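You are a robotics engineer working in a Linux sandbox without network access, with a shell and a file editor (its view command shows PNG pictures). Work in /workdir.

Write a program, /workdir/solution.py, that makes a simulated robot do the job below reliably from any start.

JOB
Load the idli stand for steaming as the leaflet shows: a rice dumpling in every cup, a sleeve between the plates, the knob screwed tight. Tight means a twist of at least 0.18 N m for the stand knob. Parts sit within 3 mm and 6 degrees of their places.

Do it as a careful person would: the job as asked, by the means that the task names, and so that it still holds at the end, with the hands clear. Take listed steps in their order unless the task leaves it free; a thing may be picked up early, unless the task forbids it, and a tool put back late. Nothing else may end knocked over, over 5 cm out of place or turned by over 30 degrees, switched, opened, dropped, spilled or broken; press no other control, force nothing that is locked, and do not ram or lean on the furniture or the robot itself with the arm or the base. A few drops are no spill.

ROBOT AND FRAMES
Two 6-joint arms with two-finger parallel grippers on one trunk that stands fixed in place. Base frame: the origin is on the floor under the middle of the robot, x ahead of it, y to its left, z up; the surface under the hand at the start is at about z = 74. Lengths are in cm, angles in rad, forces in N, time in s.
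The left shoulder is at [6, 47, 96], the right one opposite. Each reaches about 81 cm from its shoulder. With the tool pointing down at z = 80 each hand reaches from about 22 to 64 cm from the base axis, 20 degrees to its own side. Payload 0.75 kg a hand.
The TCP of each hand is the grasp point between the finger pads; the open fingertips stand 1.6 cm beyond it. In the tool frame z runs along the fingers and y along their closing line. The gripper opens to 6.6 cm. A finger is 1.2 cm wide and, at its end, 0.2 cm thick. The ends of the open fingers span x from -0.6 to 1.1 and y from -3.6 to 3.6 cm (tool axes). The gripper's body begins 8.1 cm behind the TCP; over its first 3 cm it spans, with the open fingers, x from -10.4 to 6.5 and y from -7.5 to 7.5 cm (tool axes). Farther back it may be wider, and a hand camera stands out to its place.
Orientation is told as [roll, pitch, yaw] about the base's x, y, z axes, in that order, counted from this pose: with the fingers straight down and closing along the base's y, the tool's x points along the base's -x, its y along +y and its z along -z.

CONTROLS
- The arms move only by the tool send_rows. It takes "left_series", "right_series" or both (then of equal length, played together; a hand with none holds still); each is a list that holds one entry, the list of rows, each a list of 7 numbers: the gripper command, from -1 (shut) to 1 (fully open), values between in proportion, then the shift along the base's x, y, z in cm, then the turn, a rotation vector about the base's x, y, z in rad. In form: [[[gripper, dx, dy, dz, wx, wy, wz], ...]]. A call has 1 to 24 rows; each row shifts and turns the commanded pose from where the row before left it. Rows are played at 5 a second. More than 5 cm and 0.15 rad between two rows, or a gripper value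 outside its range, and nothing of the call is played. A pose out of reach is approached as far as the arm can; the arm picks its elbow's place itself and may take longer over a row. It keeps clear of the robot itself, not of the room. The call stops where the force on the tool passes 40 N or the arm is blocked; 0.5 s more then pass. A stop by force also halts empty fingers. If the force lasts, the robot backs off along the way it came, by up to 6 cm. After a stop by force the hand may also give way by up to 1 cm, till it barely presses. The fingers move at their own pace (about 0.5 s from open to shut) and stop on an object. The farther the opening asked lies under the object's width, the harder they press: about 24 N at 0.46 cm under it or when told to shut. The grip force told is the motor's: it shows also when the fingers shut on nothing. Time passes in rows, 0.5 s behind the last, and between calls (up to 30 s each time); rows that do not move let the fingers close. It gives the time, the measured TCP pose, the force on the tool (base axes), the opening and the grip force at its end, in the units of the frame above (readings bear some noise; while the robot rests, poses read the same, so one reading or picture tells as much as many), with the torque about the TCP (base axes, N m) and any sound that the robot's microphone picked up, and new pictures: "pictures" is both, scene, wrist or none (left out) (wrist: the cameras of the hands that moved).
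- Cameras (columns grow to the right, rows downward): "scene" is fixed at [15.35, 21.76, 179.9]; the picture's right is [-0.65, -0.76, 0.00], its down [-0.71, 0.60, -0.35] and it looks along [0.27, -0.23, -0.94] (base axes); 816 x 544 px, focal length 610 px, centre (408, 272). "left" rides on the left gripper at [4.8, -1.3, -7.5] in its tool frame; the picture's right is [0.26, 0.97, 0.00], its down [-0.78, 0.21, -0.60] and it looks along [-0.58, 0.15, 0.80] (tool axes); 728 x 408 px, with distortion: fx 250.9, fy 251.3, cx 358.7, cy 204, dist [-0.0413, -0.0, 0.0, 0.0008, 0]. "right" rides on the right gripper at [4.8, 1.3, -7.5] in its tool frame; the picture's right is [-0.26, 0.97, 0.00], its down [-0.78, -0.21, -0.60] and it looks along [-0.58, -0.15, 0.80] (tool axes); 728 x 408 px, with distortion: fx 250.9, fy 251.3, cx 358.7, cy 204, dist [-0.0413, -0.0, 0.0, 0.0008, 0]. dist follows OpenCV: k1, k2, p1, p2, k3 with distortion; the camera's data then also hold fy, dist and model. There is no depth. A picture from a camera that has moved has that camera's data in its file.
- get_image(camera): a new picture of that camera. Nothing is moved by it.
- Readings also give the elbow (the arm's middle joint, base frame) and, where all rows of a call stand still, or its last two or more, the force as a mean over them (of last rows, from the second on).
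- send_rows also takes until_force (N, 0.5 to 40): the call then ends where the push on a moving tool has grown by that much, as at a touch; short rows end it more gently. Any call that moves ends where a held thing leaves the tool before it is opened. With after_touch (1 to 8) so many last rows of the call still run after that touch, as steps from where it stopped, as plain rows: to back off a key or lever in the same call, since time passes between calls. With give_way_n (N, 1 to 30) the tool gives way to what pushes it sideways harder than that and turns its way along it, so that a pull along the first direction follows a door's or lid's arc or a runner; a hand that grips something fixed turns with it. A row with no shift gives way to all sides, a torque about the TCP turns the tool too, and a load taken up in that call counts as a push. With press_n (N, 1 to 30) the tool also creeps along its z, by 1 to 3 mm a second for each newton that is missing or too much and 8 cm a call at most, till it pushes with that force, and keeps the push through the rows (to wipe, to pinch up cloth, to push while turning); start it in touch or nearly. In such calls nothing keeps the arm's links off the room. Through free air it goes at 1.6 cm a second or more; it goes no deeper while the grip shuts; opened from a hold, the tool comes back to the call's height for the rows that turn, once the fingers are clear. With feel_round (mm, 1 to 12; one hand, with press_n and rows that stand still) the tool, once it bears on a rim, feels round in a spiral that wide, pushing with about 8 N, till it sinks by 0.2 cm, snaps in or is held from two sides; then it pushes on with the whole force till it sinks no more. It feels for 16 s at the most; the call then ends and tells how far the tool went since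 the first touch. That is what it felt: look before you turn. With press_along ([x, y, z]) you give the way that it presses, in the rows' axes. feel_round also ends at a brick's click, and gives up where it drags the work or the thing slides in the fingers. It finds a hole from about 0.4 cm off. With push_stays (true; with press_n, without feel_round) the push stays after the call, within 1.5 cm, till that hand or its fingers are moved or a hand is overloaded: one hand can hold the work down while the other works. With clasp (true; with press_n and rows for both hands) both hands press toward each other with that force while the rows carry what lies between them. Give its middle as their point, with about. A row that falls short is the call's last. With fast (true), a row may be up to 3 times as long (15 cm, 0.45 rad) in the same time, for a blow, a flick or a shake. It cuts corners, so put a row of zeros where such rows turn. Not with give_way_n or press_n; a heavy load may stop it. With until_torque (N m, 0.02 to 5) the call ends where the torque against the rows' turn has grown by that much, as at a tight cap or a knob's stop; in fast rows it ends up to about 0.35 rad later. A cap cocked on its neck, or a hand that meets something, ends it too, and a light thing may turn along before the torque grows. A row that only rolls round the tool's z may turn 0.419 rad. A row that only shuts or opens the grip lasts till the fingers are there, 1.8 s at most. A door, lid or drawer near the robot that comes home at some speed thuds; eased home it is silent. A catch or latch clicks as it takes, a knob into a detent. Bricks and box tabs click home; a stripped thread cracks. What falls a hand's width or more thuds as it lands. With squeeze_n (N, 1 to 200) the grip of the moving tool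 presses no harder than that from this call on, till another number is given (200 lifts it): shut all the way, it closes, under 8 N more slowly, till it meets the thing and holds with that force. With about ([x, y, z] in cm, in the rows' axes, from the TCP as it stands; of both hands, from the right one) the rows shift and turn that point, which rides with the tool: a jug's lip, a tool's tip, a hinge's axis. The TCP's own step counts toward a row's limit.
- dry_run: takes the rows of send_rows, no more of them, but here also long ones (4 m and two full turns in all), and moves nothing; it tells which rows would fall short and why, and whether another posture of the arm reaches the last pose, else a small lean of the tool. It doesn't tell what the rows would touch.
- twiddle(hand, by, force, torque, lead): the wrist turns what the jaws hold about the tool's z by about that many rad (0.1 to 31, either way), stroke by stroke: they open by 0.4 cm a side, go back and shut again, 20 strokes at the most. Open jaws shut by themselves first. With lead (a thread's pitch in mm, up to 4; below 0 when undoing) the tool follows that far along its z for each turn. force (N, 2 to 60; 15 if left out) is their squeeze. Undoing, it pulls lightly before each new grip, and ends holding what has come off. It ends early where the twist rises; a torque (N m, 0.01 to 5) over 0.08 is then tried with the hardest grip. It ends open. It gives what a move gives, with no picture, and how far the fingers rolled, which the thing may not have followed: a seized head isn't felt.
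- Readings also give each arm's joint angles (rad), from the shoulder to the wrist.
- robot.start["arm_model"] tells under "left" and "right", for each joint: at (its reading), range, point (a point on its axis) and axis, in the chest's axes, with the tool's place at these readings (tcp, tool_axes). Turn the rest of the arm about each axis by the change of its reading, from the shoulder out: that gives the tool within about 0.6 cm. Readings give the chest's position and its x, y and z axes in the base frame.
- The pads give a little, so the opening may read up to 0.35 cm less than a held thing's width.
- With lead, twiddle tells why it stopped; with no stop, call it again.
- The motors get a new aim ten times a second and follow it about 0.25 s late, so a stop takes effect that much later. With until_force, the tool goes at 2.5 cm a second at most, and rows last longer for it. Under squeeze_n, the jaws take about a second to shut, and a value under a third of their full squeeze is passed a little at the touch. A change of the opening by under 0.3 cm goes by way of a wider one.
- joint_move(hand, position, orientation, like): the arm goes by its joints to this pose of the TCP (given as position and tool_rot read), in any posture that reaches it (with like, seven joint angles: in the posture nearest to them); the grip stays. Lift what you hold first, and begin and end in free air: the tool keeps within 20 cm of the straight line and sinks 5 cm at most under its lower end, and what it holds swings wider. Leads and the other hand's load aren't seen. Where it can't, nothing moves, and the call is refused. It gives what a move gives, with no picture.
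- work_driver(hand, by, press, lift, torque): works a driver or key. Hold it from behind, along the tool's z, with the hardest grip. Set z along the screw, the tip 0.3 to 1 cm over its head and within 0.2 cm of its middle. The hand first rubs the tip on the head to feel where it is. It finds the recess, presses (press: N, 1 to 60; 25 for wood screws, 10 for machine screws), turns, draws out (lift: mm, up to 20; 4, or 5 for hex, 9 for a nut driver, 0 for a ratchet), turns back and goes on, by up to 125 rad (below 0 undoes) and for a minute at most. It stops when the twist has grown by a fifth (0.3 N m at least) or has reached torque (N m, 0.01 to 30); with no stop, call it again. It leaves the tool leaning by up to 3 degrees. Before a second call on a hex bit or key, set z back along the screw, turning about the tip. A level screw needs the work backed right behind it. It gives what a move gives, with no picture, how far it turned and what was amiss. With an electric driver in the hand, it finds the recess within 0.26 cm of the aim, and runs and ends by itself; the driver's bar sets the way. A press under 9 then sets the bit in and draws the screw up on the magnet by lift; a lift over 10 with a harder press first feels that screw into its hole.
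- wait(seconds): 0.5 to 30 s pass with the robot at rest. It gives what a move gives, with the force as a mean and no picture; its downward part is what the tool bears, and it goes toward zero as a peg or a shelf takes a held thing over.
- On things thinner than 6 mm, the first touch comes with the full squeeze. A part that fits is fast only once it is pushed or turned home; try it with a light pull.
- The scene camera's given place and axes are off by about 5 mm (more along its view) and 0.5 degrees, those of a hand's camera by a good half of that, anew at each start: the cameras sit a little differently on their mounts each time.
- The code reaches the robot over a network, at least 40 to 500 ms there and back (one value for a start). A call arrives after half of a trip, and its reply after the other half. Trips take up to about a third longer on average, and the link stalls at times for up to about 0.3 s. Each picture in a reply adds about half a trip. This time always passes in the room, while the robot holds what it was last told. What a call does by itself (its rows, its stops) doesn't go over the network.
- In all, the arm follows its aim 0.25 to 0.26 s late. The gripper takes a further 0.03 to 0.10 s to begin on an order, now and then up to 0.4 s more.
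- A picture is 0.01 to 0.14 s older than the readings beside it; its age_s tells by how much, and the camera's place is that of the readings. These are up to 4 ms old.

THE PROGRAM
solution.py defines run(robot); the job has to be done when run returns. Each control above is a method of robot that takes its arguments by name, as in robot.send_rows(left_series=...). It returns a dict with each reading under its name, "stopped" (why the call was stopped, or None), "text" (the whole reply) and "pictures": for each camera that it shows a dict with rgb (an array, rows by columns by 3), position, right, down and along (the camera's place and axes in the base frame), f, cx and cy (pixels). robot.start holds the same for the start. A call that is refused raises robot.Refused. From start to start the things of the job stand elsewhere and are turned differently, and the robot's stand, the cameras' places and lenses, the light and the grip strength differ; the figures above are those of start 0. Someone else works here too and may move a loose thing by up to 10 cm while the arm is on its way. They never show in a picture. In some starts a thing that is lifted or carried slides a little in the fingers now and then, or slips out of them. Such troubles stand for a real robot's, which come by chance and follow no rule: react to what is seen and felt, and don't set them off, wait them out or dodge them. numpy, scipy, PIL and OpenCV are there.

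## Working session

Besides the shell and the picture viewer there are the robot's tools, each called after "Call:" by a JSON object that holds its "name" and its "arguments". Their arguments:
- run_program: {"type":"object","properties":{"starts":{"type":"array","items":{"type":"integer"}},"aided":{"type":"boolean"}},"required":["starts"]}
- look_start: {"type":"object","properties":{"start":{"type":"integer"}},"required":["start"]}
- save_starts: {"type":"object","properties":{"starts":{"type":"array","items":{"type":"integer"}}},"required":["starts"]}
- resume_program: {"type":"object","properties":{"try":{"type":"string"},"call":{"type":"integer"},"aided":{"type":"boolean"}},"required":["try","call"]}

Start 0 reads:
time: 0.0
left_position: [35.12, 4.66, 98.84]
left_tool_rot: [0.012, 0.007, 0.0]
left_ft_force: [-0.4, -0.1, 0.0]
left_torque: [0.03, -0.03, -0.01]
left_grip_width: 6.61
left_finger_force: 0.0
left_joint angles: [0.969, 0.593, 0.0, 0.935, 0.0, 1.627, 0.967]
left_elbow: [18.29, 29.2, 117.5]
right_position: [32.61, -26.23, 107.75]
right_tool_rot: [-0.007, 0.005, 0.002]
right_ft_force: [0.0, 0.6, -0.3]
right_torque: [0.03, -0.04, 0.0]
right_grip_width: 6.62
right_finger_force: 0.1
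right_joint angles: [0.663, -0.066, 0.0, 1.59, -0.002, 1.627, 0.661]
right_elbow: [9.04, -44.5, 126.24]
chest position: [0.0, -0.01, 95.99]
chest axes: [[1.0, 0.0, 0.0], [0.0, 1.0, 0.0], [0.0, 0.0, 1.0]]
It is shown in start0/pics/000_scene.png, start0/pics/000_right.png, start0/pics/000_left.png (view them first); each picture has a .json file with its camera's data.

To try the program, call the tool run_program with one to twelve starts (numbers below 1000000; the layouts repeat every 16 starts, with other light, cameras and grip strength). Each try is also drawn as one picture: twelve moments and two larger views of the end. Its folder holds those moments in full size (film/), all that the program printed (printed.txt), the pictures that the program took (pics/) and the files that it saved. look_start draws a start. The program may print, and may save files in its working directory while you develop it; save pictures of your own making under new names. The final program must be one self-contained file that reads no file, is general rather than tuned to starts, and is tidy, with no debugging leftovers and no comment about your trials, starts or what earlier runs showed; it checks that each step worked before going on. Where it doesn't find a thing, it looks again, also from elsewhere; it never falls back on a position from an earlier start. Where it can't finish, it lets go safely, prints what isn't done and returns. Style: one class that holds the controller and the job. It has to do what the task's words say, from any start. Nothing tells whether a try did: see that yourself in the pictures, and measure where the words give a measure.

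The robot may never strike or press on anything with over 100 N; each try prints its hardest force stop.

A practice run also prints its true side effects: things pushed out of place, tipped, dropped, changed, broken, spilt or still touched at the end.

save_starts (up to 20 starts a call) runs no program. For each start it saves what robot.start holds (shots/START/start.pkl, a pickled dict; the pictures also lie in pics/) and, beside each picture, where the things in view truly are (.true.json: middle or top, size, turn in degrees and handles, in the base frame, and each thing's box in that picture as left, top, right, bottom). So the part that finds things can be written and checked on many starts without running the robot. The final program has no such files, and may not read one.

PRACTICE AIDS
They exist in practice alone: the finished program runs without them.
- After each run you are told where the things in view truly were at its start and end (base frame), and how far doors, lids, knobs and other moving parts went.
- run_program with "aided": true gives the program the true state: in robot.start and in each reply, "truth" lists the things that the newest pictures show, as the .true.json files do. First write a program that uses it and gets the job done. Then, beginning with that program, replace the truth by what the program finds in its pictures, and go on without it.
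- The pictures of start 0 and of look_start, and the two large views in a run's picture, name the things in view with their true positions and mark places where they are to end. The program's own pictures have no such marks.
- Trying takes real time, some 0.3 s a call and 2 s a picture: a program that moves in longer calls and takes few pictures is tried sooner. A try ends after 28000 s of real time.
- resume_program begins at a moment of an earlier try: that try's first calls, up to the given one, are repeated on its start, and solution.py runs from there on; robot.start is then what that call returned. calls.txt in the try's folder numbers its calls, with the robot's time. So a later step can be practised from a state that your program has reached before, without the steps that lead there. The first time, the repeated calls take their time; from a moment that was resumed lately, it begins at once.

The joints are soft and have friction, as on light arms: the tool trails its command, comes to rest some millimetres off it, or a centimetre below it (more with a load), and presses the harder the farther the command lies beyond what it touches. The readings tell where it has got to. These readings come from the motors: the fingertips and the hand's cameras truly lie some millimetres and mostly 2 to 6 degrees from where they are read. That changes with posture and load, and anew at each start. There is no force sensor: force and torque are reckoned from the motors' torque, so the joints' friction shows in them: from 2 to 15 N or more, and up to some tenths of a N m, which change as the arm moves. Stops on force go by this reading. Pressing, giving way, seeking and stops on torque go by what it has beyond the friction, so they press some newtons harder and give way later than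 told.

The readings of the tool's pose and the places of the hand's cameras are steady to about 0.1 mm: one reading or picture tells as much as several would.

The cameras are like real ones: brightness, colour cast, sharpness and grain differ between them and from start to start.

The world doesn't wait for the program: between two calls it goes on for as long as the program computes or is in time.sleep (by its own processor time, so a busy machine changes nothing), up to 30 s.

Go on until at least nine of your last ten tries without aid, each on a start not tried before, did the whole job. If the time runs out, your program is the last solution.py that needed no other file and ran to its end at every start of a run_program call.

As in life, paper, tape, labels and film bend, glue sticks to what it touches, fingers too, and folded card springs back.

```bash
cd /workdir && ls -laR . | head -50 && cat start0/pics/*.json && nproc && free -g && python3 -V
```

```text
.:
total 16
drwxr-xr-x  4 agent agent 4096 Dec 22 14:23 .
drwxr-xr-x 22 root  root  4096 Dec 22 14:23 ..
drwxr-xr-x  2 agent agent 4096 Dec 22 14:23 pics
drwxr-xr-x  3 agent agent 4096 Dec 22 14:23 start0

./pics:
total 8
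drwxr-xr-x 2 agent agent 4096 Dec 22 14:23 .
drwxr-xr-x 4 agent agent 4096 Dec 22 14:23 ..

./start0:
total 12
drwxr-xr-x 3 agent agent 4096 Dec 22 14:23 .
drwxr-xr-x 4 agent agent 4096 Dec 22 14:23 ..
drwxr-xr-x 2 agent agent 4096 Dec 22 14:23 pics

./start0/pics:
total 1320
drwxr-xr-x 2 agent agent   4096 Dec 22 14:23 .
drwxr-xr-x 3 agent agent   4096 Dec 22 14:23 ..
-rw-r--r-- 1 agent agent    267 Jan  1  1970 000_left.json
-rw-r--r-- 1 agent agent 376689 Jan  1  1970 000_left.png
-rw-r--r-- 1 agent agent    271 Jan  1  1970 000_right.json
-rw-r--r-- 1 agent agent 379576 Jan  1  1970 000_right.png
-rw-r--r-- 1 agent agent    196 Jan  1  1970 000_scene.json
-rw-r--r-- 1 agent agent 573092 Jan  1  1970 000_scene.png
{"position": [30.38, 3.33, 106.36], "right": [-0.2556, 0.9667, 0.0141], "down": [0.7808, 0.1978, 0.5927], "along": [0.5702, 0.1625, -0.8053], "f": 250.9, "cx": 358.7, "cy": 204.0, "fy": 251.3, "dist": [-0.0413, -0.0, 0.0, 0.0008, 0], "model": "radial", "age_s": 0.04}{"position": [27.78, -24.87, 115.27], "right": [0.2546, 0.967, -0.0073], "down": [0.7799, -0.2008, 0.5928], "along": [0.5718, -0.1566, -0.8052], "f": 250.9, "cx": 358.7, "cy": 204.0, "fy": 251.3, "dist": [-0.0413, -0.0, 0.0, 0.0008, 0], "model": "radial", "age_s": 0.038}{"position": [15.35, 21.76, 179.9], "right": [-0.6467, -0.7628, 0.0], "down": [-0.7135, 0.6049, -0.3534], "along": [0.2696, -0.2286, -0.9355], "f": 610.4, "cx": 408.0, "cy": 272.0, "age_s": 0.047}2
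               total        used        free      shared  buff/cache   available
Mem:               3           0           3           0           0           3
Swap:              0           0           0
Python 3.13.15
```

View /workdir/start0/pics/000_scene.png

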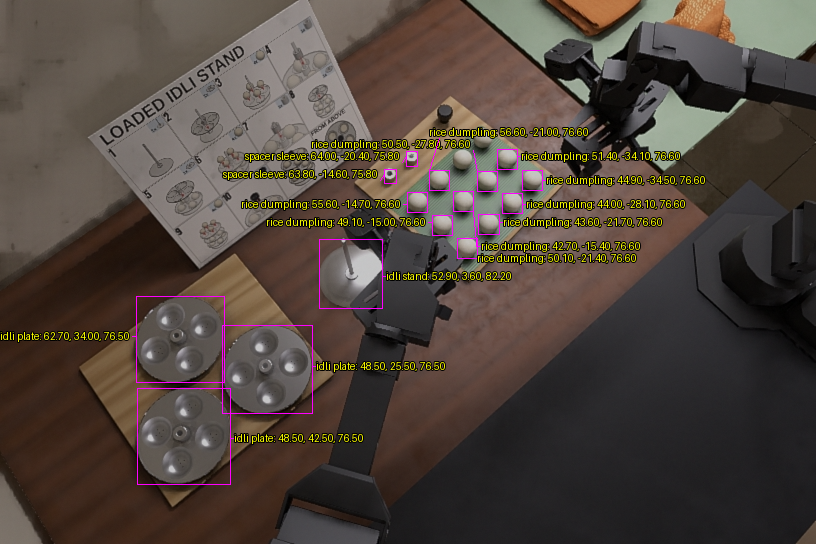

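View /workdir/start0/pics/000_right.png

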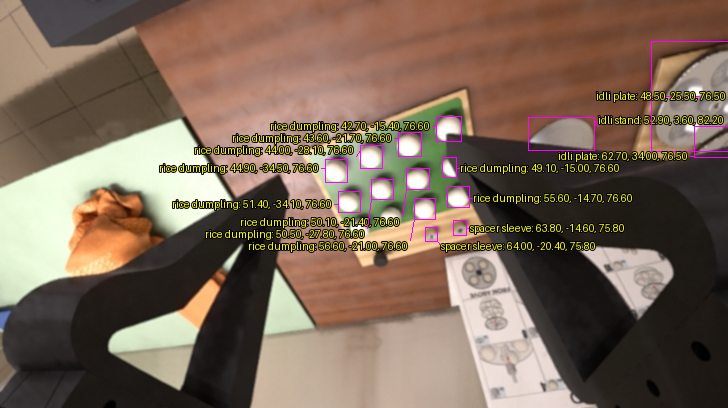

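View /workdir/start0/pics/000_left.png

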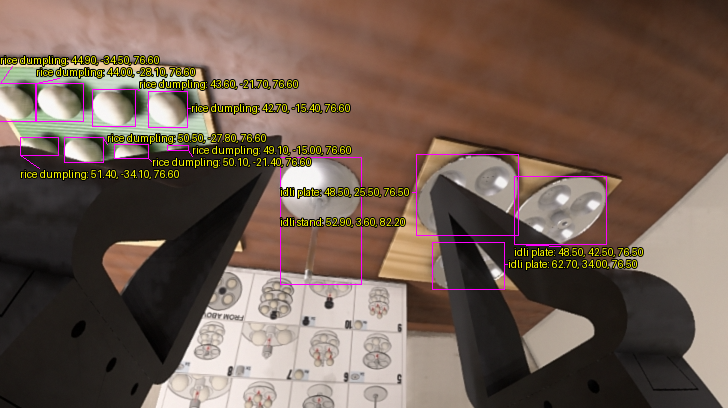

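Call:
{"name": "save_starts", "arguments": {"starts": [0,1,2,3,4,5,6,7,8,9,10,11,12,13,14,15]}}

```text
shots/0: start.pkl, pics/000_scene.true.json, pics/000_right.true.json, pics/000_left.true.json
shots/1: start.pkl, pics/000_scene.true.json, pics/000_right.true.json, pics/000_left.true.json
shots/2: start.pkl, pics/000_scene.true.json, pics/000_right.true.json, pics/000_left.true.json
shots/3: start.pkl, pics/000_scene.true.json, pics/000_right.true.json, pics/000_left.true.json
shots/4: start.pkl, pics/000_scene.true.json, pics/000_right.true.json, pics/000_left.true.json
shots/5: start.pkl, pics/000_scene.true.json, pics/000_right.true.json, pics/000_left.true.json
shots/6: start.pkl, pics/000_scene.true.json, pics/000_right.true.json, pics/000_left.true.json
shots/7: start.pkl, pics/000_scene.true.json, pics/000_right.true.json, pics/000_left.true.json
shots/8: start.pkl, pics/000_scene.true.json, pics/000_right.true.json, pics/000_left.true.json
shots/9: start.pkl, pics/000_scene.true.json, pics/000_right.true.json, pics/000_left.true.json
shots/10: start.pkl, pics/000_scene.true.json, pics/000_right.true.json, pics/000_left.true.json
shots/11: start.pkl, pics/000_scene.true.json, pics/000_right.true.json, pics/000_left.true.json
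shots/12: start.pkl, pics/000_scene.true.json, pics/000_right.true.json, pics/000_left.true.json
shots/13: start.pkl, pics/000_scene.true.json, pics/000_right.true.json, pics/000_left.true.json
shots/14: start.pkl, pics/000_scene.true.json, pics/000_right.true.json, pics/000_left.true.json
shots/15: start.pkl, pics/000_scene.true.json, pics/000_right.true.json, pics/000_left.true.json
```

```bash
cd /workdir && ls shots/0/pics && cat shots/0/pics/000_scene.true.json && python3 -c "
import pickle
d=pickle.load(open('shots/0/start.pkl','rb'))
for k,v in d.items():
    if k=='pictures':
        for c,p in v.items(): print(c,{a:(b if a!='rgb' else b.shape) for a,b in p.items()})
    else: print(k,':',v)
"; pip list 2>/dev/null
```

```text
000_left.json
000_left.png
000_left.true.json
000_right.json
000_right.png
000_right.true.json
000_scene.json
000_scene.png
000_scene.true.json
{"time_s": 0.0, "things": [{"name": "idli stand", "centre": [52.9, 3.6, 82.2], "size": [12.4, 12.4, 16.4], "yaw": 20.0, "tilt": 0, "foot_top_z": [74.0, 90.3], "box": [319, 239, 382, 308]}, {"name": "idli plate", "centre": [48.5, 42.5, 76.5], "size": [14.3, 14.3, 3.2], "yaw": 90.0, "tilt": 0, "foot_top_z": [74.9, 78.1], "box": [137, 388, 230, 484]}, {"name": "rice dumpling", "centre": [42.7, -15.4, 76.6], "size": [3.7, 3.7, 3.3], "yaw": 96.0, "tilt": 0, "foot_top_z": [74.9, 78.2], "box": [457, 238, 477, 258]}, {"name": "rice dumpling", "centre": [43.6, -21.7, 76.6], "size": [3.7, 3.7, 3.3], "yaw": 146.0, "tilt": 0, "foot_top_z": [74.9, 78.2], "box": [478, 214, 499, 234]}, {"name": "rice dumpling", "centre": [44.0, -28.1, 76.6], "size": [3.7, 3.7, 3.3], "yaw": -164.0, "tilt": 0, "foot_top_z": [74.9, 78.2], "box": [502, 193, 522, 213]}, {"name": "rice dumpling", "centre": [44.9, -34.5, 76.6], "size":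 [3.7, 3.7, 3.3], "yaw": -114.0, "tilt": 0, "foot_top_z": [74.9, 78.2], "box": [522, 170, 542, 190]}, {"name": "spacer sleeve", "centre": [63.8, -14.6, 75.8], "size": [2.2, 2.2, 1.8], "yaw": 96.0, "tilt": 0, "foot_top_z": [74.9, 76.7], "box": [384, 169, 396, 183]}, {"name": "idli plate", "centre": [48.5, 25.5, 76.5], "size": [14.3, 14.3, 3.2], "yaw": 107.0, "tilt": 0, "foot_top_z": [74.9, 78.1], "box": [222, 325, 312, 413]}, {"name": "rice dumpling", "centre": [49.1, -15.0, 76.6], "size": [3.7, 3.7, 3.3], "yaw": 116.0, "tilt": 0, "foot_top_z": [74.9, 78.2], "box": [432, 215, 452, 235]}, {"name": "rice dumpling", "centre": [50.1, -21.4, 76.6], "size": [3.7, 3.7, 3.3], "yaw": 166.0, "tilt": 0, "foot_top_z": [74.9, 78.2], "box": [453, 191, 473, 211]}, {"name": "rice dumpling", "centre": [50.5, -27.8, 76.6], "size": [3.7, 3.7, 3.3], "yaw": -144.0, "tilt": 0, "foot_top_z": [74.9, 78.2], "box": [477, 171, 497, 191]}, {"name": "rice dumpling", "centre": [51.4, -34.1, 76.6], "size": [3.7, 3.7, 3.3], "yaw": -94.0, "tilt": 0, "foot_top_z": [74.9, 78.2], "box": [497, 149, 517, 169]}, {"name": "spacer sleeve", "centre": [64.0, -20.4, 75.8], "size": [2.2, 2.2, 1.8], "yaw": 64.0, "tilt": 0, "foot_top_z": [74.9, 76.7], "box": [406, 151, 417, 166]}, {"name": "idli plate", "centre": [62.7, 34.0, 76.5], "size": [14.3, 14.3, 3.2], "yaw": 124.0, "tilt": 0, "foot_top_z": [74.9, 78.1], "box": [136, 296, 224, 382]}, {"name": "rice dumpling", "centre": [55.6, -14.7, 76.6], "size": [3.7, 3.7, 3.3], "yaw": 136.0, "tilt": 0, "foot_top_z": [74.9, 78.2], "box": [407, 192, 427, 212]}, {"name": "rice dumpling", "centre": [56.6, -21.0, 76.6], "size": [3.7, 3.7, 3.3], "yaw": -174.0, "tilt": 0, "foot_top_z": [74.9, 78.2], "box": [429, 170, 449, 190]}]}stopped : None
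text : time: 0.0
left_position: [35.12, 4.66, 98.84]
left_tool_rot: [0.012, 0.007, 0.0]
left_ft_force: [-0.4, -0.1, 0.0]
left_torque: [0.03, -0.03, -0.01]
left_grip_width: 6.61
left_finger_force: 0.0
left_joint angles: [0.969, 0.593, 0.0, 0.935, 0.0, 1.627, 0.967]
left_elbow: [18.29, 29.2, 117.5]
right_position: [32.61, -26.23, 107.75]
right_tool_rot: [-0.007, 0.005, 0.002]
right_ft_force: [0.0, 0.6, -0.3]
right_torque: [0.03, -0.04, 0.0]
right_grip_width: 6.62
right_finger_force: 0.1
right_joint angles: [0.663, -0.066, 0.0, 1.59, -0.002, 1.627, 0.661]
right_elbow: [9.04, -44.5, 126.24]
chest position: [0.0, -0.01, 95.99]
chest axes: [[1.0, 0.0, 0.0], [0.0, 1.0, 0.0], [0.0, 0.0, 1.0]]
time : 0.0
left_position : [35.12, 4.66, 98.84]
left_tool_rot : [0.012, 0.007, 0.0]
left_ft_force : [-0.4, -0.1, 0.0]
left_torque : [0.03, -0.03, -0.01]
left_grip_width : 6.61
left_finger_force : 0.0
left_joint angles : [0.969, 0.593, 0.0, 0.935, 0.0, 1.627, 0.967]
left_elbow : [18.29, 29.2, 117.5]
right_position : [32.61, -26.23, 107.75]
right_tool_rot : [-0.007, 0.005, 0.002]
right_ft_force : [0.0, 0.6, -0.3]
right_torque : [0.03, -0.04, 0.0]
right_grip_width : 6.62
right_finger_force : 0.1
right_joint angles : [0.663, -0.066, 0.0, 1.59, -0.002, 1.627, 0.661]
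right_elbow : [9.04, -44.5, 126.24]
chest position : [0.0, -0.01, 95.99]
chest axes : [[1.0, 0.0, 0.0], [0.0, 1.0, 0.0], [0.0, 0.0, 1.0]]
scene {'position': array([ 15.35,  21.76, 179.9 ]), 'right': array([-0.6467, -0.7628,  0.    ]), 'down': array([-0.7135,  0.6049, -0.3534]), 'along': array([ 0.2696, -0.2286, -0.9355]), 'f': 610.4, 'cx': 408.0, 'cy': 272.0, 'age_s': 0.047, 'rgb': (544, 816, 3)}
right {'position': array([ 27.78, -24.87, 115.27]), 'right': array([ 0.2546,  0.967 , -0.0073]), 'down': array([ 0.7799, -0.2008,  0.5928]), 'along': array([ 0.5718, -0.1566, -0.8052]), 'f': 250.9, 'cx': 358.7, 'cy': 204.0, 'fy': 251.3, 'dist': array([-0.0413, -0.    ,  0.    ,  0.0008,  0.    ]), 'model': 'radial', 'age_s': 0.038, 'rgb': (408, 728, 3)}
left {'position': array([ 30.38,   3.33, 106.36]), 'right': array([-0.2556,  0.9667,  0.0141]), 'down': array([0.7808, 0.1978, 0.5927]), 'along': array([ 0.5702,  0.1625, -0.8053]), 'f': 250.9, 'cx': 358.7, 'cy': 204.0, 'fy': 251.3, 'dist': array([-0.0413, -0.    ,  0.    ,  0.0008,  0.    ]), 'model': 'radial', 'age_s': 0.04, 'rgb': (408, 728, 3)}
arm_model : {'left': {'at': [0.96866, 0.59271, 0.0, 0.93567, 0.00017, 1.62734, 0.96709], 'range': [[-3.05433, 3.05433], [-1.81514, 1.22173], [0.0, 0.0], [0.03491, 3.10669], [-3.05433, 3.05433], [-1.8326, 2.19911], [-3.05433, 3.05433]], 'point': [[6.0, 47.0, -4.8], [6.0, 47.0, 0.0], [6.0, 47.0, 0.0], [18.29, 29.12, 21.56], [29.61, 12.65, 22.4], [35.26, 4.41, 22.83], [35.18, 4.54, 12.35]], 'axis': [[0.0, 0.0, -1.0], [0.8242, 0.5664, 0.0], [0.0, 0.0, 0.0], [0.8242, 0.5664, 0.0], [-0.5659, 0.8234, -0.0423], [0.8242, 0.5664, -0.0001], [0.0082, -0.0117, 0.9999]], 'slides': [False, False, False, False, False, False, False], 'tcp': [35.11, 4.65, 2.85], 'tool_axes': [[-1.0, 0.0007, 0.0074], [0.0008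, 0.9999, 0.0117], [-0.0074, 0.0117, -0.9999]]}, 'right': {'at': [0.66392, -0.06615, 0.0, 1.59017, -0.00105, 1.6263, 0.662], 'range': [[-3.05433, 3.05433], [-1.81514, 1.22173], [0.0, 0.0], [0.03491, 3.10669], [-3.05433, 3.05433], [-1.8326, 2.19911], [-3.05433, 3.05433]], 'point': [[6.0, -47.0, -4.81], [6.0, -47.0, 0.0], [6.0, -47.0, 0.0], [9.12, -44.56, 30.33], [24.85, -32.25, 31.26], [32.72, -26.09, 31.73], [32.65, -26.16, 21.26]], 'axis': [[0.0, 0.0, 1.0], [-0.6162, 0.7876, 0.0], [0.0, 0.0, 0.0], [-0.6162, 0.7876, 0.0], [0.7867, 0.6156, 0.0467], [-0.6162, 0.7876, -0.001], [-0.0062, -0.0061, -1.0]], 'slides': [False, False, False, False, False, False, False], 'tcp': [32.6, -26.22, 11.76], 'tool_axes': [[-1.0, -0.0011, 0.0054], [-0.0012, 1.0, -0.0061], [-0.0054, -0.0061, -1.0]]}}
```

View /workdir/shots/0/pics/000_scene.png

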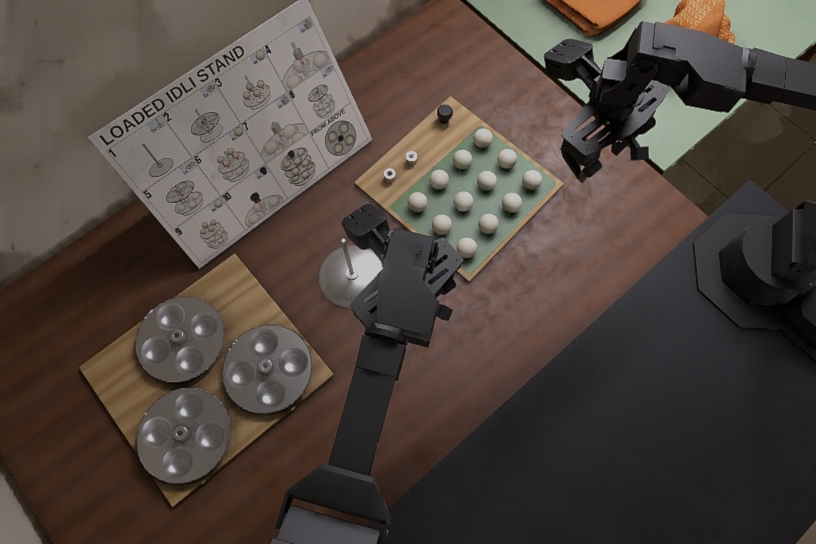

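```bash
cd /workdir && mkdir -p dev && python3 -c "
import cv2, numpy as np, json
for g in range(4):
    ims=[cv2.imread(f'shots/{s}/pics/000_scene.png') for s in range(4*g,4*g+4)]
    cv2.imwrite(f'dev/m{g}.png',np.vstack([np.hstack(ims[:2]),np.hstack(ims[2:])]))
im=cv2.imread('shots/0/pics/000_scene.png')
M=cv2.getPerspectiveTransform(np.float32([[88,137],[308,-2],[373,140],[199,269]]),np.float32([[0,0],[1400,0],[1400,1000],[0,1000]]))
cv2.imwrite('dev/leaf.png',cv2.warpPerspective(im,M,(1400,1000),flags=cv2.INTER_CUBIC))
for s in range(16):
    seen={}
    for c in ['scene','left','right']:
        for t in json.load(open(f'shots/{s}/pics/000_{c}.true.json'))['things']:
            seen[(t['name'],tuple(t['centre']))]=t
    print('---',s)
    for n in sorted(set(k[0] for k in seen)):
        L=[t for k,t in seen.items() if k[0]==n]
        print(n,len(L),L[0]['size'],L[0]['foot_top_z'],[(t['centre'][0],t['centre'][1],t['yaw']) if 'dump' not in n else tuple(t['centre'][:2]) for t in L])
"
```

```text
--- 0
idli plate 3 [14.3, 14.3, 3.2] [74.9, 78.1] [(48.5, 42.5, 90.0), (48.5, 25.5, 107.0), (62.7, 34.0, 124.0)]
idli stand 1 [12.4, 12.4, 16.4] [74.0, 90.3] [(52.9, 3.6, 20.0)]
rice dumpling 10 [3.7, 3.7, 3.3] [74.9, 78.2] [(42.7, -15.4), (43.6, -21.7), (44.0, -28.1), (44.9, -34.5), (49.1, -15.0), (50.1, -21.4), (50.5, -27.8), (51.4, -34.1), (55.6, -14.7), (56.6, -21.0)]
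spacer sleeve 2 [2.2, 2.2, 1.8] [74.9, 76.7] [(63.8, -14.6, 96.0), (64.0, -20.4, 64.0)]
--- 1
idli plate 3 [14.3, 14.3, 3.2] [74.9, 78.1] [(48.5, 52.5, 90.0), (48.5, 35.5, 107.0), (62.7, 44.0, 124.0)]
idli stand 1 [12.4, 12.4, 16.4] [74.0, 90.3] [(54.2, 16.6, -86.0)]
rice dumpling 10 [3.7, 3.7, 3.3] [74.9, 78.2] [(44.0, -0.4), (44.0, -6.8), (43.4, -13.2), (43.5, -19.6), (50.4, -1.0), (50.5, -7.4), (49.9, -13.8), (51.3, -21.8), (56.9, -1.6), (57.0, -8.0)]
spacer sleeve 2 [2.2, 2.2, 1.8] [74.9, 76.7] [(63.1, -3.8, -91.0), (64.7, -9.7, 88.0)]
--- 2
idli plate 3 [14.3, 14.3, 3.2] [74.9, 78.1] [(48.5, 42.5, 90.0), (48.5, 25.5, 107.0), (62.7, 34.0, 124.0)]
idli stand 1 [12.4, 12.4, 16.4] [74.0, 90.3] [(54.6, 6.6, -108.0)]
rice dumpling 10 [3.7, 3.7, 3.3] [74.9, 78.2] [(43.4, -9.5), (43.3, -16.0), (42.6, -22.3), (42.5, -28.7), (49.9, -10.3), (49.8, -16.7), (49.1, -23.0), (49.0, -29.4), (56.4, -11.0), (56.3, -17.4)]
spacer sleeve 2 [2.2, 2.2, 1.8] [74.9, 76.7] [(64.4, -12.3, 86.0), (63.9, -17.8, 12.0)]
--- 3
idli plate 3 [14.3, 14.3, 3.2] [74.9, 78.1] [(48.5, 52.5, 90.0), (48.5, 35.5, 107.0), (62.7, 44.0, 124.0)]
idli stand 1 [12.4, 12.4, 16.4] [74.0, 90.3] [(54.5, 15.3, -64.0)]
rice dumpling 10 [3.7, 3.7, 3.3] [74.9, 78.2] [(44.5, -3.4), (44.9, -9.8), (44.7, -16.2), (45.1, -22.6), (51.0, -3.5), (51.4, -9.9), (51.2, -16.3), (51.6, -22.7), (57.5, -3.7), (57.9, -10.1)]
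spacer sleeve 2 [2.2, 2.2, 1.8] [74.9, 76.7] [(65.6, -4.4, 91.0), (65.7, -11.4, 91.0)]
--- 4
idli plate 3 [14.3, 14.3, 3.2] [74.9, 78.1] [(48.5, 42.5, 90.0), (48.5, 25.5, 107.0), (62.7, 34.0, 124.0)]
idli stand 1 [12.4, 12.4, 16.4] [74.0, 90.3] [(53.1, 6.3, -90.0)]
rice dumpling 10 [3.7, 3.7, 3.3] [74.9, 78.2] [(43.5, -9.5), (43.9, -15.9), (43.7, -22.3), (44.2, -28.7), (50.0, -9.7), (50.4, -16.1), (50.3, -22.5), (50.7, -28.9), (56.5, -9.9), (56.9, -16.3)]
spacer sleeve 2 [2.2, 2.2, 1.8] [74.9, 76.7] [(63.9, -8.6, 133.0), (64.8, -17.5, 91.0)]
--- 5
idli plate 3 [14.3, 14.3, 3.2] [74.9, 78.1] [(48.5, 52.5, 90.0), (48.5, 35.5, 107.0), (62.7, 44.0, 124.0)]
idli stand 1 [12.4, 12.4, 16.4] [74.0, 90.3] [(55.1, 14.2, -66.0)]
rice dumpling 10 [3.7, 3.7, 3.3] [74.9, 78.2] [(43.3, -1.4), (43.5, -7.8), (43.1, -14.2), (43.2, -20.6), (49.8, -1.8), (50.0, -8.2), (49.6, -14.6), (49.7, -21.0), (56.3, -2.3), (56.5, -8.7)]
spacer sleeve 2 [2.2, 2.2, 1.8] [74.9, 76.7] [(64.3, -3.2, 89.0), (64.2, -10.2, 89.0)]
--- 6
idli plate 3 [14.3, 14.3, 3.2] [74.9, 78.1] [(48.5, 47.5, 90.0), (48.5, 30.5, 107.0), (62.7, 39.0, 124.0)]
idli stand 1 [12.4, 12.4, 16.4] [74.0, 90.3] [(52.5, 11.4, -85.0)]
rice dumpling 10 [3.7, 3.7, 3.3] [74.9, 78.2] [(42.7, -4.7), (44.0, -11.1), (43.6, -17.5), (43.7, -23.9), (50.3, -5.1), (50.5, -11.5), (50.0, -17.9), (50.2, -24.3), (56.8, -5.6), (57.0, -12.0)]
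spacer sleeve 2 [2.2, 2.2, 1.8] [74.9, 76.7] [(64.9, -6.5, 89.0), (64.7, -13.5, 89.0)]
--- 7
idli plate 3 [14.3, 14.3, 3.2] [74.9, 78.1] [(48.5, 42.5, 90.0), (48.5, 25.5, 107.0), (62.7, 34.0, 124.0)]
idli stand 1 [12.4, 12.4, 16.4] [74.0, 90.3] [(60.0, 5.9, -106.0)]
rice dumpling 10 [3.7, 3.7, 3.3] [74.9, 78.2] [(43.5, -10.3), (44.2, -16.7), (44.3, -23.1), (45.1, -29.4), (50.0, -10.2), (50.7, -16.5), (50.9, -22.9), (51.6, -29.3), (56.5, -10.0), (57.2, -16.4)]
spacer sleeve 2 [2.2, 2.2, 1.8] [74.9, 76.7] [(64.6, -10.3, 94.0), (63.4, -17.7, -82.0)]
--- 8
idli plate 3 [14.3, 14.3, 3.2] [74.9, 78.1] [(48.5, 42.5, 90.0), (48.5, 25.5, 107.0), (62.7, 34.0, 124.0)]
idli stand 1 [12.4, 12.4, 16.4] [74.0, 90.3] [(55.6, 3.1, -103.0)]
rice dumpling 10 [3.7, 3.7, 3.3] [74.9, 78.2] [(43.9, -12.7), (43.8, -19.1), (43.0, -25.4), (41.8, -31.4), (50.4, -13.4), (50.2, -19.9), (49.5, -26.2), (49.3, -32.6), (56.9, -14.2), (56.7, -20.6)]
spacer sleeve 2 [2.2, 2.2, 1.8] [74.9, 76.7] [(64.9, -15.6, 86.0), (64.4, -22.6, 86.0)]
--- 9
idli plate 3 [14.3, 14.3, 3.2] [74.9, 78.1] [(48.5, 42.5, 90.0), (48.5, 25.5, 107.0), (62.7, 34.0, 124.0)]
idli stand 1 [12.4, 12.4, 16.4] [74.0, 90.3] [(53.2, 7.1, -76.0)]
rice dumpling 10 [3.7, 3.7, 3.3] [74.9, 78.2] [(44.2, -9.1), (44.2, -15.5), (43.7, -21.9), (43.7, -28.3), (50.7, -9.6), (50.7, -16.0), (50.2, -22.4), (50.2, -28.8), (57.2, -10.2), (57.2, -16.6)]
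spacer sleeve 2 [2.2, 2.2, 1.8] [74.9, 76.7] [(65.2, -11.3, 88.0), (64.9, -18.3, 88.0)]
--- 10
idli plate 3 [14.3, 14.3, 3.2] [74.9, 78.1] [(48.5, 47.5, 90.0), (48.5, 30.5, 107.0), (62.7, 39.0, 124.0)]
idli stand 1 [12.4, 12.4, 16.4] [74.0, 90.3] [(54.5, 9.9, -79.0)]
rice dumpling 10 [3.7, 3.7, 3.3] [74.9, 78.2] [(43.3, -6.0), (43.5, -12.4), (43.2, -18.8), (43.4, -25.2), (49.8, -6.4), (50.0, -12.8), (49.6, -19.2), (49.9, -25.6), (56.3, -6.8), (56.5, -13.2)]
spacer sleeve 2 [2.2, 2.2, 1.8] [74.9, 76.7] [(64.4, -7.7, 89.0), (62.9, -16.2, 174.0)]
--- 11
idli plate 3 [14.3, 14.3, 3.2] [74.9, 78.1] [(48.5, 42.5, 90.0), (48.5, 25.5, 107.0), (62.7, 34.0, 124.0)]
idli stand 1 [12.4, 12.4, 16.4] [74.0, 90.3] [(61.3, 5.3, -99.0)]
rice dumpling 10 [3.7, 3.7, 3.3] [74.9, 78.2] [(42.7, -10.8), (43.4, -17.2), (43.5, -23.6), (44.2, -30.0), (49.2, -10.7), (49.9, -17.1), (50.0, -23.5), (50.7, -29.9), (55.8, -10.7), (56.4, -17.0)]
spacer sleeve 2 [2.2, 2.2, 1.8] [74.9, 76.7] [(63.9, -11.0, 93.0), (64.3, -18.0, 93.0)]
--- 12
idli plate 3 [14.3, 14.3, 3.2] [74.9, 78.1] [(48.5, 42.5, 90.0), (48.5, 25.5, 107.0), (62.7, 34.0, 124.0)]
idli stand 1 [12.4, 12.4, 16.4] [74.0, 90.3] [(53.8, 3.8, 87.0)]
rice dumpling 10 [3.7, 3.7, 3.3] [74.9, 78.2] [(44.4, -9.8), (44.6, -16.2), (44.2, -22.6), (44.4, -29.0), (50.9, -10.2), (51.1, -16.6), (50.7, -23.0), (50.9, -29.4), (57.4, -10.6), (57.6, -17.0)]
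spacer sleeve 2 [2.2, 2.2, 1.8] [74.9, 76.7] [(65.4, -11.5, 89.0), (65.3, -18.5, 89.0)]
--- 13
idli plate 3 [14.3, 14.3, 3.2] [74.9, 78.1] [(47.9, 40.7, 92.0), (48.6, 23.7, 109.0), (62.4, 32.8, 126.0)]
idli stand 1 [12.4, 12.4, 16.4] [74.0, 90.3] [(55.8, 5.5, -87.0)]
rice dumpling 10 [3.7, 3.7, 3.3] [74.9, 78.2] [(44.5, -12.1), (44.6, -18.5), (44.2, -24.9), (44.3, -31.3), (51.0, -12.5), (51.1, -18.9), (50.6, -25.3), (50.8, -31.7), (57.4, -13.0), (57.6, -19.4)]
spacer sleeve 2 [2.2, 2.2, 1.8] [74.9, 76.7] [(67.1, -12.4, 157.0), (65.2, -19.5, -81.0)]
--- 14
idli plate 3 [14.3, 14.3, 3.2] [74.9, 78.1] [(48.5, 52.5, 90.0), (48.5, 35.5, 107.0), (62.7, 44.0, 124.0)]
idli stand 1 [12.4, 12.4, 16.4] [74.0, 90.3] [(54.0, 12.0, 19.0)]
rice dumpling 10 [3.7, 3.7, 3.3] [74.9, 78.2] [(44.0, -3.7), (44.3, -10.1), (44.0, -16.5), (44.4, -22.9), (50.5, -4.0), (50.8, -10.4), (50.5, -16.8), (50.9, -23.2), (57.0, -4.2), (57.3, -10.6)]
spacer sleeve 2 [2.2, 2.2, 1.8] [74.9, 76.7] [(65.1, -5.0, 90.0), (65.1, -12.0, 90.0)]
--- 15
idli plate 3 [14.3, 14.3, 3.2] [74.9, 78.1] [(48.5, 42.5, 90.0), (48.5, 25.5, 107.0), (62.7, 34.0, 124.0)]
idli stand 1 [12.4, 12.4, 16.4] [74.0, 90.3] [(55.5, 6.8, -84.0)]
rice dumpling 10 [3.7, 3.7, 3.3] [74.9, 78.2] [(43.8, -11.6), (44.5, -18.0), (44.6, -24.4), (45.3, -30.8), (50.3, -11.6), (51.0, -17.9), (51.1, -24.3), (51.8, -30.7), (57.7, -9.8), (57.5, -17.8)]
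spacer sleeve 2 [2.2, 2.2, 1.8] [74.9, 76.7] [(65.0, -11.8, 93.0), (65.4, -18.8, 93.0)]
```

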